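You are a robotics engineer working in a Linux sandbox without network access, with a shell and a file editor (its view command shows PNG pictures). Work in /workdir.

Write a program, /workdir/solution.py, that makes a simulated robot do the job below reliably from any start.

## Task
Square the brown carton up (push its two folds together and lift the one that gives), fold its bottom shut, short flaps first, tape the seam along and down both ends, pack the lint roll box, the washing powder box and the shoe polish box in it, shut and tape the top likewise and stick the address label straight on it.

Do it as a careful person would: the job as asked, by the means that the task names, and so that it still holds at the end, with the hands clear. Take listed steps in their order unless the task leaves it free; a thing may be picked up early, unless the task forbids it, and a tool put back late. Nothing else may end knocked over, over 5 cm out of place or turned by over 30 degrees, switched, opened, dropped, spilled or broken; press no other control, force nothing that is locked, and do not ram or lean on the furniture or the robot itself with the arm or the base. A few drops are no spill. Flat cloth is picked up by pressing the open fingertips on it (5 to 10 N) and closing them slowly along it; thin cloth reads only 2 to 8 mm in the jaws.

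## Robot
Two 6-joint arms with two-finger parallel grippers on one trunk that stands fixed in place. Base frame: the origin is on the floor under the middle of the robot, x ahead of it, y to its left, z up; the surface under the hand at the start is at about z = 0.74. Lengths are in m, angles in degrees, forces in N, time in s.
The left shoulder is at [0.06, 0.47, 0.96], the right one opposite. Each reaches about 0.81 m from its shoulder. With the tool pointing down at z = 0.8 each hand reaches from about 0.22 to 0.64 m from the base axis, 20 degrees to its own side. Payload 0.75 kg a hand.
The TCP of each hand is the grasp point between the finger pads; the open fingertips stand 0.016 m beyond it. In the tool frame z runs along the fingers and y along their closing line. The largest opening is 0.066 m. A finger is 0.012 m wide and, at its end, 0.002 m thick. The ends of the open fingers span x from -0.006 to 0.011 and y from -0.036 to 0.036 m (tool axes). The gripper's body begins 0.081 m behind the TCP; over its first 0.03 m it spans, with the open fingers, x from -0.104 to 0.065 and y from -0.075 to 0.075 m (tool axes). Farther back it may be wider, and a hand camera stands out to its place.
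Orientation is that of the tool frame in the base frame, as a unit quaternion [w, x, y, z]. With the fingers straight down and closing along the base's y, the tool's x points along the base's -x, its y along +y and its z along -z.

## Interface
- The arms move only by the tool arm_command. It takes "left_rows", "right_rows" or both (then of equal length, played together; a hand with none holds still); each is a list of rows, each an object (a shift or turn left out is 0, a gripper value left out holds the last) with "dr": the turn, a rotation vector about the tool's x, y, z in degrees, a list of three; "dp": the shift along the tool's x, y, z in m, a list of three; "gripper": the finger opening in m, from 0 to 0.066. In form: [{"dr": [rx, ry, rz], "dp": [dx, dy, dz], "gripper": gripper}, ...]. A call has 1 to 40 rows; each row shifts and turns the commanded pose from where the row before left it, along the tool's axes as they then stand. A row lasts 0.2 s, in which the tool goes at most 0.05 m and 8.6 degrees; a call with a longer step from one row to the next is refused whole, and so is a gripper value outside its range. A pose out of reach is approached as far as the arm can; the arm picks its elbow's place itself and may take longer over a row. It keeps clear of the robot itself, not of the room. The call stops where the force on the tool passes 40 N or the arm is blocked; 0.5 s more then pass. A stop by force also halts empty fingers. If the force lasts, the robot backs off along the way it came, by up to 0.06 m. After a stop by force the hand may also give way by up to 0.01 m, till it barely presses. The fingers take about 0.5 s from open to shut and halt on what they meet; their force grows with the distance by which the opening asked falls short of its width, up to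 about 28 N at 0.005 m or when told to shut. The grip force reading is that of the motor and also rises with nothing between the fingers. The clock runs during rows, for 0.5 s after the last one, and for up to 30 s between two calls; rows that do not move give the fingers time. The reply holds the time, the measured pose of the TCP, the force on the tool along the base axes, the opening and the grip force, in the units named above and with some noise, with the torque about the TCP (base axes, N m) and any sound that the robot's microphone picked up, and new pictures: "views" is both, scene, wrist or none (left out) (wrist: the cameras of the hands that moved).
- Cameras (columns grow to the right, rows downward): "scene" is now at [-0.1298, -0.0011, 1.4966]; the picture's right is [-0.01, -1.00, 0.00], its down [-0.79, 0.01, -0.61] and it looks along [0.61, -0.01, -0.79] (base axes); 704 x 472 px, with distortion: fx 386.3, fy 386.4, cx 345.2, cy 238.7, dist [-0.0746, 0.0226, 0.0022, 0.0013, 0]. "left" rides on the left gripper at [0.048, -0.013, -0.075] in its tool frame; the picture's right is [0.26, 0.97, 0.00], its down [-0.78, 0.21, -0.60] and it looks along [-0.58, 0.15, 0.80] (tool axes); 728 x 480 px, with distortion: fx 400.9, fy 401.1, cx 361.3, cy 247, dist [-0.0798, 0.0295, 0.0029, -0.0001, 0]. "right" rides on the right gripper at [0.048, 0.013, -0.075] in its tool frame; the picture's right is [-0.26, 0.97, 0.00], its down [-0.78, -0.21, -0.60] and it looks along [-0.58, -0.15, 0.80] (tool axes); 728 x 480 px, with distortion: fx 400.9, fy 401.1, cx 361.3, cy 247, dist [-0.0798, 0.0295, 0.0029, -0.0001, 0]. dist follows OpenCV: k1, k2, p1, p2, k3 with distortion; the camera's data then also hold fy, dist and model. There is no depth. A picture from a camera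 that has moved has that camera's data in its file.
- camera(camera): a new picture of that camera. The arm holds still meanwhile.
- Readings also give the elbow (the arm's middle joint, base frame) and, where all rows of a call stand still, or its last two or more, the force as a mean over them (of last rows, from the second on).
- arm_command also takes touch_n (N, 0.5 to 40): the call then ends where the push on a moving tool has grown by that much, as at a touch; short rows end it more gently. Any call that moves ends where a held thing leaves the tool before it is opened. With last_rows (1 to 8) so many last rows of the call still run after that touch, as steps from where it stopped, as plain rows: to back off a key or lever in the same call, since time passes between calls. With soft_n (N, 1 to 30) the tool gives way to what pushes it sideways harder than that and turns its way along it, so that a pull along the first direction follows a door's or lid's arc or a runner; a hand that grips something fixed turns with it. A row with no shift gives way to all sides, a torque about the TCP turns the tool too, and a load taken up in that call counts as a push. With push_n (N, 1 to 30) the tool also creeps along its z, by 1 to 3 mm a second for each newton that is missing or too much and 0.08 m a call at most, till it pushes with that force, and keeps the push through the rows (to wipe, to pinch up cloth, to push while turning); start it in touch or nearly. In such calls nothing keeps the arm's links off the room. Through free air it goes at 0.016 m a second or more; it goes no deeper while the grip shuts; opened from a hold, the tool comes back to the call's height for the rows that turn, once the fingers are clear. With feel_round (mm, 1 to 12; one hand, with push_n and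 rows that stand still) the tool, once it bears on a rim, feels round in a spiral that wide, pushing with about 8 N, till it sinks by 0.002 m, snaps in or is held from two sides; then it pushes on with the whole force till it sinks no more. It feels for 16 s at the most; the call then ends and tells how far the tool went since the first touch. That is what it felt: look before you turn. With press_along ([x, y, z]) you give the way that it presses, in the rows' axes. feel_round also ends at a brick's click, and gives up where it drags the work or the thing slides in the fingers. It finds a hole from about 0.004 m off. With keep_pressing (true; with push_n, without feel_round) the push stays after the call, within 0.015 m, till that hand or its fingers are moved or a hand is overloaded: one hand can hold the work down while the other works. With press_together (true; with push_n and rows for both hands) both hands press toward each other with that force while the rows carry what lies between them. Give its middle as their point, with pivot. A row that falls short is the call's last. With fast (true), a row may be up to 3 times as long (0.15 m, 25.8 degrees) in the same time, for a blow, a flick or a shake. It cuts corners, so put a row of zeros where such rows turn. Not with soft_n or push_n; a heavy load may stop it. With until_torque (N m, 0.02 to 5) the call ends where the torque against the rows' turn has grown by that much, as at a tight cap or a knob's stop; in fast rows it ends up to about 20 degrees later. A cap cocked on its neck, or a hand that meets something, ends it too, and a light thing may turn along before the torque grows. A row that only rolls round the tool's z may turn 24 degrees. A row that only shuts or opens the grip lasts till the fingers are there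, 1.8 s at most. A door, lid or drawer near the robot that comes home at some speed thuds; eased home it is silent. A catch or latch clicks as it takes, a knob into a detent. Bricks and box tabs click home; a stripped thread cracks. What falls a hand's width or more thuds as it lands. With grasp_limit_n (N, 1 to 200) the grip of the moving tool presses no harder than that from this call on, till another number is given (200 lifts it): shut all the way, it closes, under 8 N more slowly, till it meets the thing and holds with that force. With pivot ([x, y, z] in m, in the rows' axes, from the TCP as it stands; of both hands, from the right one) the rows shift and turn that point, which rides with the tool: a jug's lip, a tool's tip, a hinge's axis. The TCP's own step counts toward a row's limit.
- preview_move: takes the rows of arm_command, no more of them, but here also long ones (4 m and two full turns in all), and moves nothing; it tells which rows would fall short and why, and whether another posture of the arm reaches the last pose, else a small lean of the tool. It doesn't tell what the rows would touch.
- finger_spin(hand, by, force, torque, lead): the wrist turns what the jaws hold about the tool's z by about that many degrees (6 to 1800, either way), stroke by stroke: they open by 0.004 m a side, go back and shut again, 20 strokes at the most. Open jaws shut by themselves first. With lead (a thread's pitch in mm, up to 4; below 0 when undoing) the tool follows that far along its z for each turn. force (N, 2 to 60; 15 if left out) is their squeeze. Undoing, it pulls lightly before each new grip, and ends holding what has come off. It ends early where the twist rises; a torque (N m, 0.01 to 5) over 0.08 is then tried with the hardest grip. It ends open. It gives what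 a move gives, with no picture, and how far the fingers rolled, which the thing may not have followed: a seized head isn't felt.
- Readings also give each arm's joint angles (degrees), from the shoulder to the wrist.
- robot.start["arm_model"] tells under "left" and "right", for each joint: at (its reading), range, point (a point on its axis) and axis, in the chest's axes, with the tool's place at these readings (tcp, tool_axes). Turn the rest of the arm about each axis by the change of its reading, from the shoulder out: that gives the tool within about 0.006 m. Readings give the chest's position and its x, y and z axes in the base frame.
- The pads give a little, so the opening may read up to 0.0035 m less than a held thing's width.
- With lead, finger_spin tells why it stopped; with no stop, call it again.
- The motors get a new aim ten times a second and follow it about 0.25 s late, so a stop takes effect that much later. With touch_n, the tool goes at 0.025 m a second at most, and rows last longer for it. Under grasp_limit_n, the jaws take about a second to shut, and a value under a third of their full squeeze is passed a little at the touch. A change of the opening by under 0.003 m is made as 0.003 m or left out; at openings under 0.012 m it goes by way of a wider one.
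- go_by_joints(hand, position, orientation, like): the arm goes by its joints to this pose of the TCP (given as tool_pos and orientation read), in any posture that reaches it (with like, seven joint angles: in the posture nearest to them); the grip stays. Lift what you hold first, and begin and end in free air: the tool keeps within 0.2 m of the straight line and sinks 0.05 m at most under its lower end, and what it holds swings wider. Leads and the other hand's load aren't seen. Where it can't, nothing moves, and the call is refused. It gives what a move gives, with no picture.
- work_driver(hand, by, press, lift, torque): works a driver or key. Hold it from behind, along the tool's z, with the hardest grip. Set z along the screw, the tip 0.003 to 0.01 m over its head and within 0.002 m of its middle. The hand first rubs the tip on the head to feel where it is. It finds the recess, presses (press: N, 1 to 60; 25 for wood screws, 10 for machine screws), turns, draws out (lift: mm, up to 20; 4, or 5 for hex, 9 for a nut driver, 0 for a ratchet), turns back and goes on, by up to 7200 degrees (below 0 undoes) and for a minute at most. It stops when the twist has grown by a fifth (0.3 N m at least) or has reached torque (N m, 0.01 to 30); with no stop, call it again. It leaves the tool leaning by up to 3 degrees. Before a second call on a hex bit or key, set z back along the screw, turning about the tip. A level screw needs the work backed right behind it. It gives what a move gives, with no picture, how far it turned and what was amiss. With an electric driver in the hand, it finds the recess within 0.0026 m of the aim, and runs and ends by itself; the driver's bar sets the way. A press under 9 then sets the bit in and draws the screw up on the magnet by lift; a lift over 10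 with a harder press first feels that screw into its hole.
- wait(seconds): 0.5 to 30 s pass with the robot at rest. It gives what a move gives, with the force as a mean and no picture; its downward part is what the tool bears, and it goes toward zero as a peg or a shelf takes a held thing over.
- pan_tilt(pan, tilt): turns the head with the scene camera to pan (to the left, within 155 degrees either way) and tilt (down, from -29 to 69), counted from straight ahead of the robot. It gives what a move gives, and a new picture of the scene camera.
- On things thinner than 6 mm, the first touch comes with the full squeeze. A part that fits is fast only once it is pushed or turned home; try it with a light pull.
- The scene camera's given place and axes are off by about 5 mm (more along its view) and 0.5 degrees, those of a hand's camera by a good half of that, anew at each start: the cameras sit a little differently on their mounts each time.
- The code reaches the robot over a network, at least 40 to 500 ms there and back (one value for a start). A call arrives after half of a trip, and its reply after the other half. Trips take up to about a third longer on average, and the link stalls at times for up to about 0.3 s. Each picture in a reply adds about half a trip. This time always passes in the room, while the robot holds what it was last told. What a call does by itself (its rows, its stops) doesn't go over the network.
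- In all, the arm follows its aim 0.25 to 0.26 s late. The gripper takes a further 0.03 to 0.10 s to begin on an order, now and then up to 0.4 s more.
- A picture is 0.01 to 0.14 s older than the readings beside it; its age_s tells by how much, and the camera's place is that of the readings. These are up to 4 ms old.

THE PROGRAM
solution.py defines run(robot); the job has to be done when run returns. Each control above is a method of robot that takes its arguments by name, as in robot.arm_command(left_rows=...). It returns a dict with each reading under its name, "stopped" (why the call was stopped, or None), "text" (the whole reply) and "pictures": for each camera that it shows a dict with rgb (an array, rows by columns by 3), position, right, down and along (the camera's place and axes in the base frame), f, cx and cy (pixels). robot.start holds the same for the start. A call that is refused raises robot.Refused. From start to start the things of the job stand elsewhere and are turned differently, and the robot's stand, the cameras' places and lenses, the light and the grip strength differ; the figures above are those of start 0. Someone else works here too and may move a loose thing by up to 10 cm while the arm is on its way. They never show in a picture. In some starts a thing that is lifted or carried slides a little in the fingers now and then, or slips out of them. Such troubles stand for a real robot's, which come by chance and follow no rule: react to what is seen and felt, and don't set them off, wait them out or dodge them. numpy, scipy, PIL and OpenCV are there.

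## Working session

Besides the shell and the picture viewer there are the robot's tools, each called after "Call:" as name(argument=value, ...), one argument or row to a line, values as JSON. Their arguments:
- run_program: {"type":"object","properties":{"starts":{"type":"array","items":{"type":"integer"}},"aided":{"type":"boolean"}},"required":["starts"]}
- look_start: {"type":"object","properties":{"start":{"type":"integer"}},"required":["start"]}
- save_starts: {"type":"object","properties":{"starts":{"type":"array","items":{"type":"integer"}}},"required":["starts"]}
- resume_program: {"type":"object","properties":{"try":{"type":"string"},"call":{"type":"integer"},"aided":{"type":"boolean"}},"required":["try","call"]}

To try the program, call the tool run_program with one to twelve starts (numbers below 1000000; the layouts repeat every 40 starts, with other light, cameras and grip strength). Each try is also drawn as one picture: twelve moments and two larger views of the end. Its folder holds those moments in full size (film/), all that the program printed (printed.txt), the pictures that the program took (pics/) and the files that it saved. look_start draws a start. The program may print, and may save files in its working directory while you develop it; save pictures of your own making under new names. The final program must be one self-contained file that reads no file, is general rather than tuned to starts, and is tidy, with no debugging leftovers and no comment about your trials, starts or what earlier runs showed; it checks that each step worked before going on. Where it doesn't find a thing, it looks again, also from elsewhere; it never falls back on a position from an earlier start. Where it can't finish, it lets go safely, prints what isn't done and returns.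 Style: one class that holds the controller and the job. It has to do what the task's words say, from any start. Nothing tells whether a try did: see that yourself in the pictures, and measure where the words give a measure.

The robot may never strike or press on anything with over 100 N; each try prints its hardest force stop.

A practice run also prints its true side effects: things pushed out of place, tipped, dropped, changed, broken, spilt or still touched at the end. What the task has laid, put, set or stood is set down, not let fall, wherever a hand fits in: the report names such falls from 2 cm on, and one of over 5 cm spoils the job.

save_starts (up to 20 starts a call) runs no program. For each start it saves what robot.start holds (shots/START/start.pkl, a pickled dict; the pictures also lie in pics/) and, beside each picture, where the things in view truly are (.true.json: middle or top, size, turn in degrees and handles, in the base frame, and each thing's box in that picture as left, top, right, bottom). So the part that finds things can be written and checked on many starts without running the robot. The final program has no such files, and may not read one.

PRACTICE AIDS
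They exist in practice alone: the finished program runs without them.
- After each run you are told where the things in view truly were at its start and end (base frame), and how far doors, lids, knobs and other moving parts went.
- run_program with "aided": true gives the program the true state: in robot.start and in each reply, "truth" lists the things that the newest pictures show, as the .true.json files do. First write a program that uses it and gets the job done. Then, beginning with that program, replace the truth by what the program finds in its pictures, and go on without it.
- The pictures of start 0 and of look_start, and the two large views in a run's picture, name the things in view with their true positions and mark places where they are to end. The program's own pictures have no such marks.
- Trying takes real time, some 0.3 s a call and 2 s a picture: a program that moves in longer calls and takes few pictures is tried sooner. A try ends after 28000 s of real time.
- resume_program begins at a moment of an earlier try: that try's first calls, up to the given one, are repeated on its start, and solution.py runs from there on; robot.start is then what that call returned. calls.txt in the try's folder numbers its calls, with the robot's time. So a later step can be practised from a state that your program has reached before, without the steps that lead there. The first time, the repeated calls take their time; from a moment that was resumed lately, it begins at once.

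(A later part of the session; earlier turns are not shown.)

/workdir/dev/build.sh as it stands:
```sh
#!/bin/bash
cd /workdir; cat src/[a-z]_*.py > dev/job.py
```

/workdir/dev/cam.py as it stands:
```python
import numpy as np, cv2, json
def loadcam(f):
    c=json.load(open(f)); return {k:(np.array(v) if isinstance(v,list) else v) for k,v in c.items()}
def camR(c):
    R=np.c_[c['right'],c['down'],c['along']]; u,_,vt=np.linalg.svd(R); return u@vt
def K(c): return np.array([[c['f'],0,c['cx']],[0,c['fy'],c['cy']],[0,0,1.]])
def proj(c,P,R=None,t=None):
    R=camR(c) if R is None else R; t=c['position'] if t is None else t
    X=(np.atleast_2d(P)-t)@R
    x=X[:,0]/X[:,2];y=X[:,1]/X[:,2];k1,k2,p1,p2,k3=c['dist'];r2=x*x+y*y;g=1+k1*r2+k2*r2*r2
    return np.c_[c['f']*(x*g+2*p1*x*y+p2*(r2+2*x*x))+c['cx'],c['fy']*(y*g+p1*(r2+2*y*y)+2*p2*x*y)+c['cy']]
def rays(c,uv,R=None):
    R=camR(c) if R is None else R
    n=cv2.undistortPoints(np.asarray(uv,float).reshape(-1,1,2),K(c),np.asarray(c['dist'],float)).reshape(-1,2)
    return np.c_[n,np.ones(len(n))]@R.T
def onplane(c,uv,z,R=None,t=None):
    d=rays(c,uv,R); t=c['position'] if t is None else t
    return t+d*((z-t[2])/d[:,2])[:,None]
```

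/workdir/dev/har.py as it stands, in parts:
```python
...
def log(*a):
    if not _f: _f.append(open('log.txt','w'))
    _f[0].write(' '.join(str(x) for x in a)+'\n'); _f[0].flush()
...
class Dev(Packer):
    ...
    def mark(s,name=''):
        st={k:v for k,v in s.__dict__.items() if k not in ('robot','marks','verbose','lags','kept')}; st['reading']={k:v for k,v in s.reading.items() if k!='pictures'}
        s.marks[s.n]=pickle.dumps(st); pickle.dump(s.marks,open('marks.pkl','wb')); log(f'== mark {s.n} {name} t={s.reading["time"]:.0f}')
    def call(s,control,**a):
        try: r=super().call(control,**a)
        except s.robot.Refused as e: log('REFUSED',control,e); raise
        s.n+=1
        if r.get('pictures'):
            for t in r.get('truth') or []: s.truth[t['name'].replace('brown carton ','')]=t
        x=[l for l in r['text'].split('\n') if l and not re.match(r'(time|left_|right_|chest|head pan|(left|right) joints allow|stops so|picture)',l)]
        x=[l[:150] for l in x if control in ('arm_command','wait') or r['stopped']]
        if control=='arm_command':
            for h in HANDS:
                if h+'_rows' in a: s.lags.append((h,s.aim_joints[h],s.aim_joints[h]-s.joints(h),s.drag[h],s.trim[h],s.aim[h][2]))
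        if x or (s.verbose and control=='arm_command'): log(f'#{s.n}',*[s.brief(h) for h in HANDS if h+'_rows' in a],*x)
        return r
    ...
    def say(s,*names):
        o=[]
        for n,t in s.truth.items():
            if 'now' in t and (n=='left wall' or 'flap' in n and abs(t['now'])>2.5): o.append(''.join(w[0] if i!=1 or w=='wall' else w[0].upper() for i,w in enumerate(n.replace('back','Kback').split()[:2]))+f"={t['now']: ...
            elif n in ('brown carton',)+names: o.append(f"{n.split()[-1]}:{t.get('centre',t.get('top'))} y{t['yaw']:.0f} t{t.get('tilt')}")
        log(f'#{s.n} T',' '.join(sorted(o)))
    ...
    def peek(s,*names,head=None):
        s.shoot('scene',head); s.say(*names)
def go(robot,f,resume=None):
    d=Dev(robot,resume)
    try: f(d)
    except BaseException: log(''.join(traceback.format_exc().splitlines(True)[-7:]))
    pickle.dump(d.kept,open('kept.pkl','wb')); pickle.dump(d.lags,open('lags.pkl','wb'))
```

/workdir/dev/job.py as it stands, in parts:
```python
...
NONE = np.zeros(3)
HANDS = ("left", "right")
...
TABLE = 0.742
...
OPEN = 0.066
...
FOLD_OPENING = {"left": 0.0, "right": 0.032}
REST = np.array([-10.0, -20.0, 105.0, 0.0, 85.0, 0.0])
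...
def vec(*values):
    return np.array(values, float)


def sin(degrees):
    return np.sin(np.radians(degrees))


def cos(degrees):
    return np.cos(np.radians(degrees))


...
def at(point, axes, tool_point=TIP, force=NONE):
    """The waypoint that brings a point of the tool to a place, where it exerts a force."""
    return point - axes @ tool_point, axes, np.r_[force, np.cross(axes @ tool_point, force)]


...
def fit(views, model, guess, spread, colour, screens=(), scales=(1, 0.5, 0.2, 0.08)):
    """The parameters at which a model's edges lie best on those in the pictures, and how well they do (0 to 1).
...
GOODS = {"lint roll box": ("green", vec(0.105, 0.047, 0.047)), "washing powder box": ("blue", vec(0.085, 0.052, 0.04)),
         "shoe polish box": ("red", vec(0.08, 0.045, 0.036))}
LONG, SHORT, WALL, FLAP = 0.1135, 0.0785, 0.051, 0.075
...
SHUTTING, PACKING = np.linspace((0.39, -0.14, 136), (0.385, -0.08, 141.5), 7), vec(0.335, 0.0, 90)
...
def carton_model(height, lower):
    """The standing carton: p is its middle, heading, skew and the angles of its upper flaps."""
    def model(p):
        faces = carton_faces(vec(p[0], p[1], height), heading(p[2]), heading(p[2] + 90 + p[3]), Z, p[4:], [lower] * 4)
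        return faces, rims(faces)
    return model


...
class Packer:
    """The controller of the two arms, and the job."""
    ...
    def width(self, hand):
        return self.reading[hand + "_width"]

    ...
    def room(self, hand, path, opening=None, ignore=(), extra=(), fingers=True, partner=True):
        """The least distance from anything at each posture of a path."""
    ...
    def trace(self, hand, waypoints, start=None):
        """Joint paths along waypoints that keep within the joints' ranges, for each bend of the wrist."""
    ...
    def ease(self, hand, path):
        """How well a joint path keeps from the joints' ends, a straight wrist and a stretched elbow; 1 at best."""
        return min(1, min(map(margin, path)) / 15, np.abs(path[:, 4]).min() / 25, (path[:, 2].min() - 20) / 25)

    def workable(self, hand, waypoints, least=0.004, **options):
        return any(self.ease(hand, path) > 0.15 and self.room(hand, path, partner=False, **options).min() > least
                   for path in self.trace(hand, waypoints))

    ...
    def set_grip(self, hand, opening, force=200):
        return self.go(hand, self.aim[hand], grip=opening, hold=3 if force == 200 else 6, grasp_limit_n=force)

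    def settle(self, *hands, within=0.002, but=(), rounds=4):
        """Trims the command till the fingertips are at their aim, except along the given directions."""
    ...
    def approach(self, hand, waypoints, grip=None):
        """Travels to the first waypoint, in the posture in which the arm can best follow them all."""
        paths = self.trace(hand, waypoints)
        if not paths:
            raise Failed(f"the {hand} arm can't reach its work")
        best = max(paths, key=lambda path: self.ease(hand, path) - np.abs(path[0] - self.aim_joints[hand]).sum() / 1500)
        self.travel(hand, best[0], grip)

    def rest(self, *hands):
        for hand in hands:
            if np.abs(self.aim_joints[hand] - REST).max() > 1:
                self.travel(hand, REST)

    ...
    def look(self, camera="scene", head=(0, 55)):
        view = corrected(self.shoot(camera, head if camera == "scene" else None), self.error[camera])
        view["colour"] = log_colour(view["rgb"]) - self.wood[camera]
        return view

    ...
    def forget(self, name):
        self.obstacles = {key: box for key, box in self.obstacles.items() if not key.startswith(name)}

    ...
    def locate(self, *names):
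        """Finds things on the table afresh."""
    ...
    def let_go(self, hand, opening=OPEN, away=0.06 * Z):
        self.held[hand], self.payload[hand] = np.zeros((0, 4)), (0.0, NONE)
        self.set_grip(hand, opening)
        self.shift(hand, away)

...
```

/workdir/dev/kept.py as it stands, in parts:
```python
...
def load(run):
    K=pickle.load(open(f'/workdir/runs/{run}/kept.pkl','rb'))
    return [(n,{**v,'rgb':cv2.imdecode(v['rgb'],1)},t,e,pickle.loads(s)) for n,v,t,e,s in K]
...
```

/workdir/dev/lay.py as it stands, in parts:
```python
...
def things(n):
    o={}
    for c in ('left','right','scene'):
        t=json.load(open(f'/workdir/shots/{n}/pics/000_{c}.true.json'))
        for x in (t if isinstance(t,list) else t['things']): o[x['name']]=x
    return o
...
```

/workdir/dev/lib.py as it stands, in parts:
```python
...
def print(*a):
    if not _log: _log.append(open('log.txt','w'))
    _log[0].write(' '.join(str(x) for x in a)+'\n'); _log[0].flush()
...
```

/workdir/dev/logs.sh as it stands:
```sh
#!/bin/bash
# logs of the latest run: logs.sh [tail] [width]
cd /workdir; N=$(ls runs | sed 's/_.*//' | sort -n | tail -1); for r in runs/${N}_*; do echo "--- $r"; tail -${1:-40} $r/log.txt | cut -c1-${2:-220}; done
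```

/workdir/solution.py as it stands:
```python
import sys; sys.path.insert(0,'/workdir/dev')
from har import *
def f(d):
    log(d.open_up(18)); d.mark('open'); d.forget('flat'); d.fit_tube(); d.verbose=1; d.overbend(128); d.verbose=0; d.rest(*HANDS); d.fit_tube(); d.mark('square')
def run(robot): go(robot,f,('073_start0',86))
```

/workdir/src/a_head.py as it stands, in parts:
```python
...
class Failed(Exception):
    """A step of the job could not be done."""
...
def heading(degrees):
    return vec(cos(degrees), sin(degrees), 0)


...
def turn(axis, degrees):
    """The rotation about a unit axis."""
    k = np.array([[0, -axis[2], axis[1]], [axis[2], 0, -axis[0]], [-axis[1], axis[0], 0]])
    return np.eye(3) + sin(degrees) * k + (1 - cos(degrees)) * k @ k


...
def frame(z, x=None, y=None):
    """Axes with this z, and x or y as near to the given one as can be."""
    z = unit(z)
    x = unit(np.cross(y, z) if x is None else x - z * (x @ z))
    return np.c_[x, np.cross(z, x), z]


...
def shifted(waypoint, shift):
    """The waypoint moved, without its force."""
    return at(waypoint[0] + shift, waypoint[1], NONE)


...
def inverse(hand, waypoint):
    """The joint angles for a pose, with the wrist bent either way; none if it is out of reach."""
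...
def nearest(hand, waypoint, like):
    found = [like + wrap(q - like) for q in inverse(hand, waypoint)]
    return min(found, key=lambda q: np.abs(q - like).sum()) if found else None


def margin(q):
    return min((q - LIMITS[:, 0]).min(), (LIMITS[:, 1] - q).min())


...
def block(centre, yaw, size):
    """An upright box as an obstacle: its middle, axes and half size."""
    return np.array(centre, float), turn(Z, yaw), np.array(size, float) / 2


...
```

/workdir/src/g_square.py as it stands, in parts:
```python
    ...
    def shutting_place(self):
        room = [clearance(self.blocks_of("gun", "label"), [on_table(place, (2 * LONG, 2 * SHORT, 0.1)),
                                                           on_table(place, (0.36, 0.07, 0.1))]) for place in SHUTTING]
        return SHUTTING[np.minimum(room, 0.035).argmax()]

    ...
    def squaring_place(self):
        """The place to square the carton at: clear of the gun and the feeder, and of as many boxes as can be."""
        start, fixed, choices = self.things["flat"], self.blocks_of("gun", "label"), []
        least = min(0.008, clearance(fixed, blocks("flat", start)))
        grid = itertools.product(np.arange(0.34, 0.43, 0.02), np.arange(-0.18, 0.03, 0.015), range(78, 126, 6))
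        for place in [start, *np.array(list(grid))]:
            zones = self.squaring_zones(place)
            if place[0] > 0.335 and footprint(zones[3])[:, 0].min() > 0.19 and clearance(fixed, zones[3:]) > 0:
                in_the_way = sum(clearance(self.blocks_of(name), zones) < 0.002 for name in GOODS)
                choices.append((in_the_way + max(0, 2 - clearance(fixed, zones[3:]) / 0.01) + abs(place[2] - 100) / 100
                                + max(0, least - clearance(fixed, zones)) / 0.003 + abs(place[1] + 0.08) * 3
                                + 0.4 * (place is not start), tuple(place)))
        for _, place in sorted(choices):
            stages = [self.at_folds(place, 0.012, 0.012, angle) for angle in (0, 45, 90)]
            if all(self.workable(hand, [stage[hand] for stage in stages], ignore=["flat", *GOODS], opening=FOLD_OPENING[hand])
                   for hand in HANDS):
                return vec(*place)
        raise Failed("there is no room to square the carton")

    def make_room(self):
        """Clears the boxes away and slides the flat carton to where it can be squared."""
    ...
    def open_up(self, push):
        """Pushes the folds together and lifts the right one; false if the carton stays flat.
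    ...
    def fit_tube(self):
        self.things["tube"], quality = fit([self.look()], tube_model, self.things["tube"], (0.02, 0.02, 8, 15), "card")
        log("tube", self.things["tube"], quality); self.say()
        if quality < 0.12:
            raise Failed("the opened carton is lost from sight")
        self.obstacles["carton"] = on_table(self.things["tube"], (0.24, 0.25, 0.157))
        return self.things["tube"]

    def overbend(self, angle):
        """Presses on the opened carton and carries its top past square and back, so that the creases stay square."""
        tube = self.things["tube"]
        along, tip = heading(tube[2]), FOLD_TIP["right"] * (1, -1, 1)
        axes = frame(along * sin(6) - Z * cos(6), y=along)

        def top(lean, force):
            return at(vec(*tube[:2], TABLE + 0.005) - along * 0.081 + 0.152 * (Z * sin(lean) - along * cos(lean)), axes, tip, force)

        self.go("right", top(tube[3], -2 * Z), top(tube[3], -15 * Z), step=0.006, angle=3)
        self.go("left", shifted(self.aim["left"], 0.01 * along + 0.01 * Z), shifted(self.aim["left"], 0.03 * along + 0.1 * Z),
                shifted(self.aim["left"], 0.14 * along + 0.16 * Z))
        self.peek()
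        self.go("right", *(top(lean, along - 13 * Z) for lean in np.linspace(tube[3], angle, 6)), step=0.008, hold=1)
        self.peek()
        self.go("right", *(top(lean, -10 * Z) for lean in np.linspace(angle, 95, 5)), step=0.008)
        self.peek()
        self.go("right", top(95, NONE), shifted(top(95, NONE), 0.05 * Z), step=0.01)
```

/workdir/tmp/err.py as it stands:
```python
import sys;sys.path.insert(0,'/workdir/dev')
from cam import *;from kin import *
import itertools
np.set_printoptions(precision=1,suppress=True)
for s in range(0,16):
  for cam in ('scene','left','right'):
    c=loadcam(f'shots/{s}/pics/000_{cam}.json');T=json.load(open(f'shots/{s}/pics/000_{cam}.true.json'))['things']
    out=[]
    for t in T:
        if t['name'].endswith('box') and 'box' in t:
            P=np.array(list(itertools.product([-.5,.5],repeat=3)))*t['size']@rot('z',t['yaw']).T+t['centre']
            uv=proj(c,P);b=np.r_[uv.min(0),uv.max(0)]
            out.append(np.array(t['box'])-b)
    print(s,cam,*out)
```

```bash
cd /workdir; for n in 055 059 063 066 069 070; do echo "#### $n"; cat runs/${n}_start0/solution.py | grep -v '^import\|^from'; done; grep -n "def " dev/lib.py | cut -c1-170
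```

```text
#### 055
def run(robot):
    d=Dev(robot,('053_start0',154))
    c,f,a=boxframe(d); u=a; n=-f; K=c-u*0.06-n*0.076+Z*0.004; g=u*cs(45)+n*sn(45)
    RR=lambda e: frame(g*cs(e)-Z*sn(e),x=-Z)
    p,R=d.cmd['left']
    step(d,left=(p+Z*0.016,R)); step(d,left=(p+Z*0.016-f*0.035,R)); step(d,left=(p-f*0.035,R))
    p,R=d.cmd['right']
    step(d,right=(p+Z*0.035-n*0.01,R))
    T=lambda t,r,e: at(K+(n*sn(t)+Z*cs(t))*r+(Z*sn(t)-n*cs(t))*0.004,RR(e),A(0.006,0,0.014))
    step(d,right=(T(10,0.05,35)[0]+Z*0.04,RR(35)))
    for t in (15,45,75,90,105): step(d,right=T(t,0.05,35))
    p,R=d.cmd['left']
    for t,dl in ((75,Z*0.025-f*0.002),(45,Z*0.045-f*0.015),(25,Z*0.06-f*0.03)): step(d,right=T(t,0.05,35),left=(p+dl,R))
    d.rel('right',(0,-0.1,0.12),quiet=True); d.rel('left',(0.05,0.08,0.08),quiet=True)
    park(d,'right'); d.look()
    c,f,a=boxframe(d)
    R=frame(-a*cs(45)-Z*sn(45),x=-Z); P=[at(c+a*0.06+Z*z,R,A(0.006,0,0.014)) for z in (0.1,0.05,0.03,0.01,-0.008)]
    begin(d,'left',P,gl=0.066)
    for l,g in zip(P[1:],(0.066,0.06,0.05,0.05)): step(d,left=l,gl=g)
    d.look(); takegun(d); d.head(-15,40); d.look(); guntool(d)
#### 059
def run(robot):
    d=Dev(robot,('055_start0',184)); d.v['say']=()
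    c=A(0.283,0.02,0.917); a=rot('z',3)@Y; H=guninhand(d)
    d.rel('left',(0,0,-0.012))
    G=lambda s,z,b: gunat(H,c+a*s+Z*z,a,b)
    p=A(0.33,-0.27,1.15)
    d.go(right=[(p,rot('z',t)@DOWN) for t in (0,60,120,183)],quiet=True)
    d.head(-10,55); H=guninhand(d)
    step(d,right=G(-0.16,0.05,20),v=0.015); H=guninhand(d)
    for s,z,b in ((-0.09,0.05,20),(-0.09,0.01,20),(-0.09,-0.005,20),(-0.09,-0.02,20),(-0.07,-0.02,20),(-0.05,-0.02,20),(-0.02,-0.02,20),(0.01,-0.02,20)): step(d,right=G(s,z,b)); guninhand(d)
    print([t['name'] for t in d.r['truth']][10:])
#### 063
def run(robot):
    d=Dev(robot,('059_start0',196)); d.v['say']=()
    c=A(0.283,0.02,0.917); a=rot('z',3)@Y; H=guninhand(d)
    G=lambda s,z,b: gunat(H,c+a*s+Z*z,a,b)
    gstep(d,G(0.03,0.04,28))
    p,R=d.cmd['left']
    step(d,left=(p+A(0,0.02,0.06),R)); step(d,left=(p+A(0,0.13,0.06),R),gl=0,v=0.02); 
    R=frame(-a*cs(30)-Z*sn(30),x=-Z); step(d,left=at(c+a*0.14-Z*0.09,R),gl=0.066,v=0.02)
    c=c-a*0.12+A(0.0,0,0)
    step(d,left=at(c+a*0.11-Z*0.09,R),right=G(0.02,0.04,28))
    d.rel('left',(0,0.1,0.0),quiet=True); d.head(-15,55)
    t=d.truth['brown carton']; a=rot('z',t['yaw']+90)@Y; c=A(*t['centre'][:2],0.917)+np.cross(a,Z)*0.076
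    for s,z,b in ((0.03,0.0,25),(0.07,0.0,25),(0.105,0.0,25),(0.115,0.015,25),(0.14,0.012,25),(0.17,0.012,25),(0.17,0.012,35),(0.17,0.012,42),(0.17,0.02,50),(0.17,0.05,50),(0.05,0.12,40)): gstep(d,G(s,z,b))
#### 066
def run(robot):
    d=Dev(robot,('063_start0',201)); d.v['say']=()
    d.go(left=(d.cmd['left'][0]+A(0.025,-0.12,0),d.cmd['left'][1]),right=(d.cmd['right'][0]+A(0.02,-0.12,0),d.cmd['right'][1]),v=0.008,quiet=True)
    d.head(-25,52)
    t=d.truth['brown carton']; a=rot('z',t['yaw']+90)@Y; c=A(*t['centre'][:2],0.917)+np.cross(a,Z)*0.076
    d.rel('left',(0.03,0.16,0),quiet=True)
    H=guninhand(d)
    G=lambda s,z,b: gunat(H,c+a*s+Z*z,a,b)
    for s,z,b in ((0.03,0.0,22),(0.07,0.0,22)): gstep(d,G(s,z,b))
    for s,z,b in ((0.1,0.035,15),(0.15,0.035,10),(0.175,0.03,10),(0.175,0.0,10),(0.17,-0.025,8),(0.16,-0.04,5),(0.145,-0.045,5),(0.13,-0.045,5),(0.115,-0.045,5),(0.16,-0.03,5),(0.16,0.03,15),(0.1,0.1,25)): gstep(d,G(s,z,b))
#### 069
def run(robot):
    d=Dev(robot,('059_start0',188)); d.v['say']=()
    c=A(0.288,0.02,0.917); a=rot('z',3)@Y; H=guninhand(d)
    d.rel('left',(0,0,-0.012),quiet=True)
    G=lambda s,z,b: gunat(H,c+a*s+Z*z,a,b)
    gstep(d,G(-0.15,-0.035,28)); H=guninhand(d)
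    for s,z,b in ((-0.12,-0.035,28),(-0.10,-0.035,28),(-0.08,-0.035,28),(-0.07,-0.03,28),(-0.07,-0.02,28),(-0.07,-0.01,28),(-0.14,-0.01,28),(-0.13,0.05,20),(-0.07,0.04,0),(-0.07,0.005,0),(-0.06,0.005,0),(-0.06,0.04,10),(0.0,0.04,20),(0.0,0.005,20),(0.0,0.04,20)): gstep(d,G(s,z,b))
#### 070
def run(robot):
    d=Dev(robot,('069_start0',198)); d.v['say']=()
    c=A(0.288,0.02,0.917); a=rot('z',3)@Y; H=guninhand(d)
    G=lambda s,z,b: gunat(H,c+a*s+Z*z,a,b)
    for s,z,b in ((-0.07,0.04,22),(-0.07,0.005,22),(-0.06,0.005,22),(-0.06,0.04,22),(0.0,0.04,26),(0.0,0.005,26),(0.01,0.005,26),(0.0,0.05,26)): gstep(d,G(s,z,b))
7:def q2R(q): return Rot.from_quat([q[1],q[2],q[3],q[0]]).as_matrix()
8:def R2q(R):
10:def rv(R): return np.degrees(Rot.from_matrix(R).as_rotvec())
11:def fromrv(v): return Rot.from_rotvec(np.radians(v)).as_matrix()
16:def print(*a):
20:    def __init__(s,robot,resume=None):
27:    def pose(s,h): return np.array(s.r[h+'_tool_pos']),q2R(s.r[h+'_orientation'])
28:    def q(s,h): return np.delete(s.r[h+'_joint angles'],2)
29:    def take(s,r,inc=1):
36:    def save(s):
38:    def show(s,hs):
44:    def go(s,left=None,right=None,v=0.03,w=7,gl=None,gr=None,hold=0,quiet=False,**kw):
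96:    def joints(s,h,p,R,like=None):
99:    def best(s,h,p,R):
101:    def jgo(s,h,p,R,q=None,**k):
105:    def rel(s,h,d,**k):
107:    def look(s,cam='scene',say=True):
111:    def say(s,T,names=None):
118:    def head(s,pan,tilt):
120:    def touch(s,h,d,n=6,v=0.003):
129:    def loaded(s,h,p,R,F,tip=A(0,0,0)):
134:def at(p,R,tip=A(0.0,0,0.016)): return (np.array(p)-R@tip,R)
135:def sn(a): return np.sin(np.radians(a))
136:def cs(a): return np.cos(np.radians(a))
138:def gunR(az,beta):
141:def gunpose(p,az,beta,g=40,pt=ROLLER):
143:def sqpose(c,M,h,tilt,roll,gap,tip=A(0.0025,0,0.016)):
148:def track(h,poses,q):
155:def dense(poses,v=0.02,w=5):
161:def branch(h,poses):
171:def begin(d,h,poses,**k): d.jgo(h,*poses[0],q=branch(h,poses),quiet=True,**k)
172:def park(d,h,**k): d.jgo(h,A(0.3,-SG[h]*0.42,1.1),DOWN,quiet=True,**k)
173:def boxframe(d,end='bottom'):
176:def step(d,**k):
180:def takegun(d):
190:def guntool(d):
193:def guninhand(d):
199:def gunat(held,p,u,b,side=0):
203:def gstep(d,pose,**k):
```

```bash
cd /workdir; python - <<'E'
import re
s=open('src/g_square.py').read()
i=s.index('        self.peek()\n        self.go("right", *(top(lean, along')
s=s[:i]+'''        self.go("right", *(top(lean, along - 13 * Z) for lean in np.linspace(tube[3], angle, 6)), step=0.008, hold=1)
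        self.go("right", *(top(lean, NONE) for lean in np.linspace(angle, 95, 5)), shifted(top(95, NONE), 0.05 * Z), step=0.008)

    def square_up(self):
        for push in (18, 18, 22, 22, 25):
            self.make_room()
            if self.open_up(push):
                break
            self.rest(*HANDS)
            self.locate("flat", *GOODS)
        else:
            raise Failed("the carton stays flat")
        self.forget("flat")
        self.fit_tube()
        self.overbend(128)
        self.rest(*HANDS)
        if abs(self.fit_tube()[3] - 90) > 15:
            raise Failed("the carton doesn't stay square")

    def stand_up(self):
        """Lifts the carton by its upper bottom flap and stands it on its top flaps at the shutting place."""
        tube, goal = self.things["tube"], self.shutting_place()
        along, ahead = heading(tube[2]), heading(tube[2] - 90)
        first = vec(*tube[:2], TABLE + 0.003) + 0.153 * (Z * sin(tube[3]) - along * cos(tube[3])) - 0.104 * ahead
        last = vec(*goal[:2], TABLE + 0.227) + heading(goal[2] - 90) * SHORT

        def plan(side):
            def hold(point, share, pitch):
                return at(point, turn(Z, tube[2] - 90 + share * (goal[2] - tube[2])) @ turn(Y, pitch) @ frame(X, x=side * Y), NONE)
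            path = [hold(first, 0, 35)]
            for tilt, pitch in ((20, 50), (40, 70), (60, 90), (75, 103), (90, 110)):
                point = first + (last - first) * (1 - cos(tilt))
                point[2] = TABLE + 0.23 * sin(tilt) + 0.155 * cos(tilt) + tilt / 3000 + 0.04 * (tilt / 90)**4
                path.append(hold(point, (tilt / 90)**2, pitch))
            return [shifted(path[0], -0.05 * path[0][1][:, 2] - 0.03 * ahead), *path, hold(last + 0.005 * Z, 1, 110),
                    hold(last, 1, 92), hold(last + 0.08 * Z, 1, 92)]

        path = max(map(plan, (-1, 1)), key=lambda way: max((self.ease("right", q) for q in self.trace("right", way)), default=-1))
        log("ease", [[self.ease("right", q) for q in self.trace("right", plan(s))] for s in (-1, 1)])
        self.approach("right", path, OPEN)
        self.go("right", path[1], step=0.015)
        self.settle("right")
        self.set_grip("right", 0)
        log("pinch", self.width("right"))
        self.go("right", *path[2:-1], step=0.012, angle=4, hold=1)
        self.peek()
        self.let_go("right", 0.04, 0.08 * Z)
        self.stand(goal, TABLE + FLAP + WALL, 0)
        self.rest("right")
        self.fit_carton()
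'''
open('src/g_square.py','w').write(s)
open('src/h_flaps.py','w').write('''
    # The standing carton

    def stand(self, place, height, lower, flaps=(0, 0, 0, 0)):
        """Notes where the carton stands: height is that of its walls' middle, lower the angle of the flaps beneath."""
        self.carton, self.height, self.lower = np.r_[place[:3], 0, flaps], height, lower
        self.enclose()

    def enclose(self):
        points = np.concatenate(carton_model(self.height, self.lower)(self.carton)[0]) @ turn(Z, self.carton[2])
        self.obstacles["carton"] = block(turn(Z, self.carton[2]) @ (points.min(0) + points.max(0)) / 2, self.carton[2], np.ptp(points, 0))

    def fit_carton(self, *cameras, spread=(0.02, 0.02, 8, 8, 20, 20, 20, 20)):
        before = self.carton
        self.carton, quality = fit([self.look(camera) for camera in ("scene", *cameras)], carton_model(self.height, self.lower),
                                   self.carton, spread, "card")
        log("carton", self.carton, self.carton - before, quality); self.say()
        self.enclose()
        return quality

    def rim(self):
        """The middle of the carton's upper face, the way along its seam (to the near end) and across it (to the right)."""
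        return vec(*self.carton[:2], self.height + WALL + 0.001), heading(self.carton[2]), heading(self.carton[2] + 90)
''')
E
cat > solution.py <<'E'
import sys; sys.path.insert(0,'/workdir/dev')
from har import *
def f(d):
    d.square_up(); d.mark('square'); d.stand_up(); d.mark('stand')
def run(robot): go(robot,f,('073_start0',86))
E
dev/build.sh
```

```text
(no output)
```

Call:
resume_program(
  try="073_start0",
  call=86,
  aided=true,
)

```text
start 0: the program ran to its end; ended at 191 s after 26 calls; force stops 0; side effects: none; picture: runs/077_start0/film.png
truly, at the start (base frame, m): brown carton middle [0.405, 0.005, 0.742], turned -90.0 degrees; lint roll box middle [0.595, 0.079, 0.763], turned 138.0 degrees; brown carton inside top [0.36, 0.005, 0.818], turned -90.0 degrees; washing powder box middle [0.629, -0.098, 0.76], turned 10.0 degrees; shoe polish box middle [0.6, -0.205, 0.758], turned -177.0 degrees; address label middle [0.55, 0.22, 0.815], turned -90.0 degrees; brown carton back bottom flap middle [0.316, -0.145, 0.751], turned to 0.0 degrees (shut 90.0, open 0.0); brown carton back wall middle [0.405, -0.145, 0.751], turned to 178.0 degrees (shut 90.0, open 0.0); brown carton left bottom flap middle [0.32, 0.04, 0.748], turned to 0.0 degrees (shut 90.0, open 0.0); brown carton front bottom flap middle [0.316, 0.005, 0.742], turned to 0.0 degrees (shut 90.0, open 0.0); brown carton back top flap middle [0.494, -0.145, 0.751], turned to 0.0 degrees (shut 90.0, open 0.0); brown carton left wall middle [0.405, 0.04, 0.748], turned to 2.0 degrees (shut 90.0, open 0.0); brown carton left top flap middle [0.49, 0.04, 0.748], turned to 0.0 degrees (shut 90.0, open 0.0); brown carton front top flap middle [0.494, 0.005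, 0.742], turned to 0.0 degrees (shut 90.0, open 0.0); label feeder middle [0.576, 0.22, 0.777], turned -90.0 degrees; red tape gun middle [0.444, -0.403, 0.769], turned 5.0 degrees
truly, at the end (base frame, m): brown carton middle [0.415, -0.098, 0.742], turned -90.0 degrees; lint roll box middle [0.595, 0.079, 0.763], turned 138.0 degrees; washing powder box middle [0.629, -0.098, 0.76], turned 10.0 degrees; shoe polish box middle [0.6, -0.205, 0.758], turned -177.0 degrees; address label middle [0.55, 0.22, 0.815], turned -90.0 degrees; twin castor middle [0.555, 0.482, 0.784], turned -90.0 degrees; twin castor middle [0.555, 0.558, 0.784], turned -90.0 degrees; red tape gun middle [0.444, -0.403, 0.769], turned 5.0 degrees; brown carton right bottom flap middle [0.329, -0.222, 0.817], turned to 0.0 degrees (shut 90.0, open 0.0); brown carton right wall middle [0.414, -0.223, 0.817], turned to 79.9 degrees (shut 90.0, open 0.0); twin castor middle [0.635, 0.482, 0.784], turned -90.0 degrees; twin castor middle [0.635, 0.558, 0.784], turned -90.0 degrees; castor block middle [0.595, 0.53, 0.753], turned -90.0 degrees; brown carton right top flap middle [0.499, -0.223, 0.817], turned to 0.0 degrees (shut 90.0, open 0.0); brown carton back bottom flap middle [0.326, -0.123, 0.893], turned to 0.0 degrees (shut 90.0, open 0.0); brown carton back wall middle [0.415, -0.124, 0.893], turned to 100.1 degrees (shut 90.0, open 0.0)
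truly, parts that move: brown carton back bottom flap turns from 90 (shut) to 0 (open) degrees: 0 at the start, 0 to 0 on the way, 0 at the end; brown carton back wall turns from 90 (shut) to 0 (open) degrees: 178 at the start, 45 to 178 on the way, 100.1 at the end; brown carton left bottom flap turns from 90 (shut) to 0 (open) degrees: 0 at the start, 0 to 0 on the way, -0 at the end; brown carton front bottom flap turns from 90 (shut) to 0 (open) degrees: 0 at the start, 0 to 0 on the way, 0 at the end; brown carton back top flap turns from 90 (shut) to 0 (open) degrees: 0 at the start, 0 to 0 on the way, 0 at the end; brown carton left wall turns from 90 (shut) to 0 (open) degrees: 2 at the start, 2 to 135 on the way, 79.9 at the end; brown carton left top flap turns from 90 (shut) to 0 (open) degrees: 0 at the start, 0 to 0 on the way, -0 at the end; brown carton front top flap turns from 90 (shut) to 0 (open) degrees: 0 at the start, 0 to 1 on the way, 1 at the end
```

```bash
cd /workdir; dev/logs.sh
```

```text
--- runs/077_start0
refine flat [ 0.406 -0.068 89.338] [-0.001  0.002 -2.28 ] 0.21161943728290797
lifts {'left': np.float64(0.00022446022612199017), 'right': np.float64(-0.0033045542302471143)}
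span 0.3570602039935698 0.23170270057408962 0.08288885695406716
#101 T carton:[0.405, -0.004, 0.746] y-89 t2 lw=31
tube [ 0.409 -0.078 89.337 89.271] 0.2636231683916837
#103 T carton:[0.405, -0.076, 0.752] y-89 t5 lw=94
tube [ 0.41  -0.095 89.894 79.887] 0.3284647271963086
#112 T carton:[0.415, -0.098, 0.742] y-90 t0 lw=94
== mark 112 square t=191
ease [[], []]
                                     ~~~~~~~~~~^^
  File "/workdir/dev/job.py", line 1263, in stand_up
    self.approach("right", path, OPEN)
    ~~~~~~~~~~~~~^^^^^^^^^^^^^^^^^^^^^
  File "/workdir/dev/job.py", line 868, in approach
    raise Failed(f"the {hand} arm can't reach its work")
job.Failed: the right arm can't reach its work
```

```bash
cd /workdir; cat > dev/off.py <<'E'
from kept import *
job.log=print
class _R: start=pickle.load(open('/workdir/shots/0/start.pkl','rb'))
def state(run=None,call=None):
    k=Packer(_R); k.say=lambda *a:None; k.peek=k.say
    if run: k.__dict__.update(pickle.loads(pickle.load(open(f'/workdir/runs/{run}/marks.pkl','rb'))[call]))
    return k
def why(h,W):
    for q in inverse(h,W[0]):
        o=[]
        for w in W:
            q=nearest(h,w,q)
            if q is None: o.append('far'); break
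            o.append(' '.join(f'{x:.0f}' for x in q)+('!' if margin(q)<2 else ''))
        print(' | '.join(o))
def best(k,h,W,**o):
    P=k.trace(h,W)
    if not P: return None
    p=max(P,key=lambda p:k.ease(h,p)); return round(float(k.ease(h,p)),2),round(float(k.room(h,p,**o).min()*1000))
E
cat > tmp/q.py <<'E'
import sys; sys.path.insert(0,'/workdir/dev')
from off import *
k=state('077_start0',112)
def ap(h,W,g): why(h,W); raise SystemExit
k.approach=ap; k.stand_up()
E
python tmp/q.py
```

```text
ease [[], []]
88 13 119 -63 66 36 | 77 18 118 -72 57 37 | 70 7 108 -45 57 0 | 59 9 87 -16 71 -37 | 49 26 55 0 99 -61 | far
88 13 119 117 -66 -144 | 77 18 118 108 -57 -143 | 70 7 108 135 -57 -180! | 59 9 87 164 -71 -217! | 49 26 55 180 -99 -241! | far
```

```bash
cd /workdir; python - <<'E'
s=open('src/g_square.py').read()
i=s.index('        first = vec(*tube[:2], TABLE + 0.003)'); j=s.index('        self.approach("right", path, OPEN)\n        self.go("right", path[1]')
s=s[:i]+'''        first = vec(*tube[:2], TABLE + 0.003) + 0.153 * (Z * sin(tube[3]) - along * cos(tube[3])) - 0.104 * ahead - 0.03 * along
        last = vec(*goal[:2], TABLE + 0.229) + heading(goal[2] - 90) * (SHORT - 0.002) - 0.03 * heading(goal[2])

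        def hold(point, yaw, pitch):
            return at(point, turn(Z, yaw - 90) @ turn(Y, pitch) @ frame(X, x=-Y), NONE)

        path = [hold(first - 0.07 * ahead + 0.03 * Z, tube[2], 35), hold(first, tube[2], 35)]
        for tilt, pitch, z in ((20, 50, 0.23), (40, 70, 0.28), (60, 90, 0.29), (90, 108, 0.28)):
            point = first + (vec(0.38, -0.16, 0) - first) * (1 - cos(tilt))
            path.append(hold(vec(*point[:2], TABLE + z), tube[2], pitch))
        path += [hold(last + 0.008 * Z, goal[2], 85), hold(last, goal[2], 85), hold(last + 0.05 * Z, goal[2], 75)]
'''+s[j:]
s=s.replace('''        self.let_go("right", 0.04, 0.08 * Z)
''','''        self.set_grip("right", 0.04)
        self.go("right", path[-1])
''')
open('src/g_square.py','w').write(s)
E
dev/build.sh; cat > tmp/q.py <<'E'
import sys; sys.path.insert(0,'/workdir/dev')
from off import *
k=state('077_start0',112)
def ap(h,W,g): print(best(k,h,W,ignore=['carton'])); print(*(nearest(h,w,REST).round() if inverse(h,w) else None for w in (W[0],W[4],W[5],W[6],W[-1]))); raise Failed
k.approach=ap
for t in (k.things['tube'],vec(.34,0,80,80),vec(.42,0,120,80),vec(.34,-.2,120,80),vec(.34,-.2,80,80)):
  for g in (0,6):
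    k.things['tube']=t; k.shutting_place=lambda:SHUTTING[g]
    try: k.stand_up()
    except Failed: pass
E
python tmp/q.py
```

```text
(1.0, 53)
[ 88.   8. 126. -64.  65.  38.] [ 48.  12.  79.   0.  88. -42.] [ 39.  28.  60.  12. 106. -49.] [ 42.  37.  51.   0.  88. -94.] [ 42.  28.  59.   1.  78. -95.]
None
[ 88.   8. 126. -64.  65.  38.] [ 48.  12.  79.   0.  88. -42.] [ 39.  28.  60.  12. 106. -49.] None [ 47.  41.  37.   1.  88. -94.]
(1.0, 46)
[ 98.  33.  85. -51.  87.  32.] [ 57.  17.  73.   0.  90. -23.] [ 38.  26.  63.  14. 103. -40.] [ 42.  37.  51.   0.  88. -94.] [ 42.  28.  59.   1.  78. -95.]
None
[ 98.  33.  85. -51.  87.  32.] [ 57.  17.  73.   0.  90. -23.] [ 38.  26.  63.  14. 103. -40.] None [ 47.  41.  37.   1.  88. -94.]
(0.89, 77)
[ 69.   1. 136. -98.  31.  34.] [ 48.  20.  68.   0.  92. -72.] [ 42.  31.  54.   4. 113. -77.] [ 42.  37.  51.   0.  88. -94.] [ 42.  28.  59.   1.  78. -95.]
None
[ 69.   1. 136. -98.  31.  34.] [ 48.  20.  68.   0.  92. -72.] [ 42.  31.  54.   4. 113. -77.] None [ 47.  41.  37.   1.  88. -94.]
None
None [ 42.   0.  95.   0.  85. -78.] [ 42.  31.  54.   4. 113. -77.] [ 42.  37.  51.   0.  88. -94.] [ 42.  28.  59.   1.  78. -95.]
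None
None [ 42.   0.  95.   0.  85. -78.] [ 42.  31.  54.   4. 113. -77.] None [ 47.  41.  37.   1.  88. -94.]
(1.0, 46)
[103.   2. 134. -50.  79.  50.] [ 48.   1.  94.   0.  85. -32.] [ 38.  26.  63.  14. 103. -40.] [ 42.  37.  51.   0.  88. -94.] [ 42.  28.  59.   1.  78. -95.]
None
[103.   2. 134. -50.  79.  50.] [ 48.   1.  94.   0.  85. -32.] [ 38.  26.  63.  14. 103. -40.] None [ 47.  41.  37.   1.  88. -94.]
```

```bash
cd /workdir; python - <<'E'
s=open('src/g_square.py').read()
s=s.replace('''    def stand_up(self):
        """Lifts the carton by its upper bottom flap and stands it on its top flaps at the shutting place."""
        tube, goal = self.things["tube"], self.shutting_place()
        along''','''    def standing_path(self, tube):
        """The right hand's waypoints that lift the carton by its upper bottom flap and stand it at the shutting place."""
        goal = self.shutting_place()
        along''')
s=s.replace('''        path += [hold(last + 0.008 * Z, goal[2], 85), hold(last, goal[2], 85), hold(last + 0.05 * Z, goal[2], 75)]
''','''        return path + [hold(last + 0.006 * Z, goal[2], 80), hold(last, goal[2], 80), hold(last + 0.05 * Z, goal[2], 70)]

    def stand_up(self):
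        path, goal = self.standing_path(self.things["tube"]), self.shutting_place()
''')
s=s.replace('''            if all(self.workable(hand, [stage[hand] for stage in stages], ignore=["flat", *GOODS], opening=FOLD_OPENING[hand])
                   for hand in HANDS):''','''            if all(self.workable(hand, [stage[hand] for stage in stages], ignore=["flat", *GOODS], opening=FOLD_OPENING[hand])
                   for hand in HANDS) and self.workable("right", self.standing_path(vec(*(place - 0.04 * heading(place[2])), 80))):''')
open('src/g_square.py','w').write(s)
E
dev/build.sh; cat > solution.py <<'E'
import sys; sys.path.insert(0,'/workdir/dev')
from har import *
def f(d):
    d.verbose=1; d.stand_up(); d.mark('stand')
def run(robot): go(robot,f,('077_start0',112))
E
python tmp/q.py | head -4
```

```text
(1.0, 53)
[ 88.   8. 126. -64.  65.  38.] [ 48.  12.  79.   0.  88. -42.] [ 39.  28.  60.  12. 106. -49.] [ 42.  32.  60.   1.  78. -94.] [ 41.  24.  66.   2.  70. -95.]
(0.67, 53)
[ 88.   8. 126. -64.  65.  38.] [ 48.  12.  79.   0.  88. -42.] [ 39.  28.  60.  12. 106. -49.] [ 47.  45.  37.   1.  88. -94.] [ 47.  35.  49.   2.  77. -95.]
```

Call:
resume_program(
  try="077_start0",
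  call=112,
  aided=true,
)

```text
start 0: the program ran to its end; ended at 222 s after 13 calls; force stops 0; side effects: none; picture: runs/078_start0/film.png
truly, at the start (base frame, m): brown carton middle [0.405, 0.005, 0.742], turned -90.0 degrees; lint roll box middle [0.595, 0.079, 0.763], turned 138.0 degrees; brown carton inside top [0.36, 0.005, 0.818], turned -90.0 degrees; washing powder box middle [0.629, -0.098, 0.76], turned 10.0 degrees; shoe polish box middle [0.6, -0.205, 0.758], turned -177.0 degrees; address label middle [0.55, 0.22, 0.815], turned -90.0 degrees; brown carton back bottom flap middle [0.316, -0.145, 0.751], turned to 0.0 degrees (shut 90.0, open 0.0); brown carton back wall middle [0.405, -0.145, 0.751], turned to 178.0 degrees (shut 90.0, open 0.0); brown carton left bottom flap middle [0.32, 0.04, 0.748], turned to 0.0 degrees (shut 90.0, open 0.0); brown carton front bottom flap middle [0.316, 0.005, 0.742], turned to 0.0 degrees (shut 90.0, open 0.0); brown carton back top flap middle [0.494, -0.145, 0.751], turned to 0.0 degrees (shut 90.0, open 0.0); brown carton left wall middle [0.405, 0.04, 0.748], turned to 2.0 degrees (shut 90.0, open 0.0); brown carton left top flap middle [0.49, 0.04, 0.748], turned to 0.0 degrees (shut 90.0, open 0.0); brown carton front top flap middle [0.494, 0.005, 0.742], turned to 0.0 degrees (shut 90.0, open 0.0); label feeder middle [0.576, 0.22, 0.777], turned -90.0 degrees; red tape gun middle [0.444, -0.403, 0.769], turned 5.0 degrees
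truly, at the end (base frame, m): brown carton middle [0.312, -0.138, 0.866], turned -44.0 degrees; lint roll box middle [0.595, 0.079, 0.763], turned 138.0 degrees; brown carton inside top [0.365, -0.083, 0.911], turned -44.0 degrees; shoe polish box middle [0.6, -0.205, 0.758], turned -177.0 degrees; address label middle [0.55, 0.22, 0.815], turned -90.0 degrees; red tape gun middle [0.444, -0.403, 0.769], turned 5.0 degrees; twin castor middle [0.555, 0.482, 0.784], turned -90.0 degrees; twin castor middle [0.555, 0.558, 0.784], turned -90.0 degrees; brown carton right bottom flap middle [0.462, -0.187, 0.951], turned to -0.9 degrees (shut 90.0, open 0.0); brown carton front bottom flap middle [0.312, -0.138, 0.955], turned to 0.0 degrees (shut 90.0, open 0.0); twin castor middle [0.635, 0.482, 0.784], turned -90.0 degrees; twin castor middle [0.635, 0.558, 0.784], turned -90.0 degrees; brown carton right wall middle [0.462, -0.187, 0.866], turned to 66.7 degrees (shut 90.0, open 0.0); castor block middle [0.595, 0.53, 0.753], turned -90.0 degrees
truly, parts that move: brown carton back bottom flap turns from 90 (shut) to 0 (open) degrees: 0 at the start, -7.8 to 8.6 on the way, 0.6 at the end; brown carton back wall turns from 90 (shut) to 0 (open) degrees: 178 at the start, 45 to 178 on the way, 113.3 at the end; brown carton left bottom flap turns from 90 (shut) to 0 (open) degrees: 0 at the start, 0 to 0 on the way, -0 at the end; brown carton front bottom flap turns from 90 (shut) to 0 (open) degrees: 0 at the start, 0 to 0 on the way, 0 at the end; brown carton back top flap turns from 90 (shut) to 0 (open) degrees: 0 at the start, 0 to 2 on the way, 1.6 at the end; brown carton left wall turns from 90 (shut) to 0 (open) degrees: 2 at the start, 2 to 135 on the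 way, 66.7 at the end; brown carton left top flap turns from 90 (shut) to 0 (open) degrees: 0 at the start, 0 to 0 on the way, -0 at the end; brown carton front top flap turns from 90 (shut) to 0 (open) degrees: 0 at the start, 0 to 1 on the way, 0.7 at the end
```

```bash
cd /workdir; dev/logs.sh
```

```text
--- runs/078_start0
#113 r [ 0.342 -0.521  1.077] e[2 1 0] F[3 0 1] w0.066 q[-10 -20 105   0  85   0]
#114 r [ 0.266 -0.091  1.025] e[  91 -429   61] F[0 1 2] w0.066 q[ 89   5 117 -79  70  48]
#115 r [ 0.25  -0.155  0.917] e[ 105 -367  166] F[0 0 2] w0.066 q[ 88   8 126 -65  65  38]
#117 r [ 0.319 -0.155  0.886] e[-1  0  1] F[-1 -4  2] w0.066 q[ 75  14 125 -74  55  39]
#118 r [ 0.323 -0.15   0.893] e[-4 -4 -6] F[-3 -4 11] w0.017 q[ 75  14 124 -76  56  39]
pinch 0.0166
#119 r [ 0.468 -0.102  0.96 ] e[ 1 -4 -4] F[ 3  4 12] w0.003 q[ 42  32  60   1  77 -94]
#120 T KB=9 carton:[0.312, -0.138, 0.866] y-44 t90 lw=67
#121 r [ 0.468 -0.103  0.957] e[ 1 -3 -1] F[0 0 2] w0.040 q[ 42  32  61   1  77 -94]
#122 r [ 0.468 -0.101  1.004] e[ 2 -3  2] F[6 6 2] w0.040 q[ 42  24  67   2  69 -95]
#123 r [ 0.344 -0.52   1.077] e[121 414 -71] F[ 4 -1  1] w0.040 q[-10 -20 105   0  85   0]
carton [  0.383  -0.126 136.667  -8.012  -3.101  10.514  15.662  -5.211] [-0.007  0.014  0.667 -8.012 -3.101 10.514 15.662 -5.211] 0.14577224563757513
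#125 T KB=9 carton:[0.312, -0.138, 0.866] y-44 t90 lw=67
== mark 125 stand t=222
```

```bash
cd /workdir; for n in 020 030 031; do echo "#### $n"; cat runs/${n}_start0/solution.py | grep -v '^import\|^from'; ls runs/${n}_start0; grep -o "lw=[-0-9]*\|left wall[^,;]*" runs/${n}_start0/{log,printed}.txt | cut -d: -f2 | tr '\n' ' '; done;  for n in 034 044 048 051 053 055; do echo; echo $n; grep -o "lw=[-0-9]*\|left wall[^,;]*" runs/${n}_start0/{log,printed}.txt | cut -d: -f2 | tr '\n' ' ' | cut -c1-400; done
```

```text
#### 020
def run(robot):
    d=Dev(robot,('017_start0',38))
    d.rel('right',[0,0,-0.004])
    tip=A(0.0025,-0.033,0.016); p,R=d.pose('right'); t=p+R@tip
    for a,F in ((12,5),(4,5),(-3,6),(-4,18)):
        d.go(right=d.loaded('right',*at(t,frame(A(0,sn(a),-cs(a)),x=-X),tip),A(0,0,-F),A(0,0,0.016)),w=3)
    d.look()
    tl=A(0.0025,0,0.016)
    H=A(0.363,0.117,0.82)
    def P(a,r=0.055):
        u=np.clip(a/90,0,1)
        R=frame(A(0.4,-0.87,-0.35)*(1-u)+u*A(0.85,-0.45,-0.3),x=-Z)
        return at(H+A(-r*cs(a),-r*sn(a),0),R,tl)
    p,R=P(-30)
    d.jgo('left',p+A(0,0.03,0.1),R); d.go(left=(p,R))
    def arc(a0,a1):
        d.go(left=[P(a) for a in np.linspace(a0,a1,int(abs(a1-a0)/10)+2)],v=0.01,quiet=True)
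    a0=-30
    for a in (60,90,120,145):
        arc(a0,a); d.look(); a0=a-85; arc(a,a0); d.look()
    arc(a0,0); d.look()
calls.txt
film.png
log.txt
printed.txt
rec.pkl
solution.py
state.pkl
lw=91 lw=90 lw=90 lw=90 lw=90 lw=88 lw=88 lw=87 lw=87 lw=87 #### 030
def run(robot):
    d=Dev(robot,('020_start0',44))
    d.go(left=(A(0.35,0.45,1.05),DOWN),quiet=True)
    p,R=d.pose('right'); 
    # carry the top over to the left
    for th in (100,110,120,135,150,165,178):
        q=p+0.15*A(0,-cs(th),sn(th)-1)
        d.go(right=d.loaded('right',q,R,A(0,3,-16),A(0,0,0.016)),v=0.01,hold=1); d.look()
    for i in range(4):
        d.rel('right',[0,-0.02,0.05],v=0.01); d.look()
calls.txt
film.png
log.txt
printed.txt
rec.pkl
solution.py
state.pkl
lw=104 lw=113 lw=130 #### 031
def run(robot):
    d=Dev(robot,('030_start0',51))
    p,R=d.pose('right'); 
    for dy,z in ((-0.02,0.85),(-0.04,0.825),(-0.05,0.80),(-0.05,0.775),(-0.05,0.766)):
        d.go(right=d.loaded('right',A(p[0]-0.01,p[1]+dy,z),R,A(0,0,-6),A(0,0,0.016)),v=0.01,hold=1); d.look()
    for i in range(4):
        d.rel('right',[0,-0.02,0.05],v=0.01); d.look()
    d.take(robot.wait(seconds=10)); d.look()
calls.txt
film.png
log.txt
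printed.txt
rec.pkl
solution.py
state.pkl
lw=135 lw=135 lw=135 lw=135 lw=135 lw=106 lw=92 lw=92 lw=92 lw=92 
034
lw=92 lw=92 lw=85 lw=83 lw=83 lw=83 lw=83 lw=83 lw=83 lw=81 

044
lw=82 lw=82 lw=82 lw=82 lw=82 lw=82 lw=84 lw=85 lw=86 lw=87 lw=87 lw=87 lw=87 lw=87 lw=87 lw=87 lw=87 lw=87 lw=88 lw=88 lw=88 lw=88 lw=90 lw=92 lw=91 lw=91 lw=91 lw=91 lw=91 lw=86 lw=86 

048
lw=82 lw=82 lw=82 lw=83 lw=87 lw=87 lw=87 

051
lw=87 lw=87 lw=87 lw=87 lw=87 lw=88 lw=88 lw=88 lw=88 lw=88 lw=88 lw=87 lw=87 

053
lw=87 lw=87 lw=87 lw=87 lw=87 lw=87 lw=87 lw=87 lw=87 lw=87 lw=87 lw=87 lw=87 lw=87 lw=87 lw=87 lw=87 lw=87 lw=87 lw=87 lw=87 lw=87 lw=87 lw=87 lw=87 

055
lw=87 lw=87 lw=87 lw=87 lw=87 lw=87 lw=87 lw=88 lw=88 lw=88 lw=88 lw=88 lw=88 lw=88 lw=88 lw=88 lw=88 lw=88 lw=88 lw=88 
```

```bash
cd /workdir; python - <<'E'
s=open('src/g_square.py').read()
s=s.replace('''step=0.008, hold=1)
        self.go("right", *(top(lean, NONE)''','''step=0.008, hold=1)
        self.call("wait", seconds=15); self.peek()
        self.go("right", *(top(lean, NONE)''')
open('src/g_square.py','w').write(s)
s=open('dev/har.py').read()
s=s.replace("""            for t in r.get('truth') or []: s.truth[t['name'].replace('brown carton ','')]=t
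""","""            for t in r.get('truth') or []:
                s.truth[t['name'].replace('brown carton ','')]=t
                if t['name'].endswith('wall') and 'now' in t and 'left wall' in s.truth: s.truth['left wall']={**s.truth['left wall'],'now':180-t['now'] if 'back' in t['name'] else t['now']}
""")
open('dev/har.py','w').write(s)
E
dev/build.sh; cat > solution.py <<'E'
import sys; sys.path.insert(0,'/workdir/dev')
from har import *
def f(d):
    d.forget('flat'); d.fit_tube(); d.overbend(128); d.rest(*HANDS); d.fit_tube(); d.mark('square')
    path=d.standing_path(d.things['tube']); d.approach('right',path,OPEN); d.go('right',path[1],step=.015); d.settle('right'); d.set_grip('right',0)
    for p in path[2:-1]: d.go('right',p,step=.012,angle=4); d.peek()
def run(robot): go(robot,f,('076_start0',106))
E
```

```text
(no output)
```

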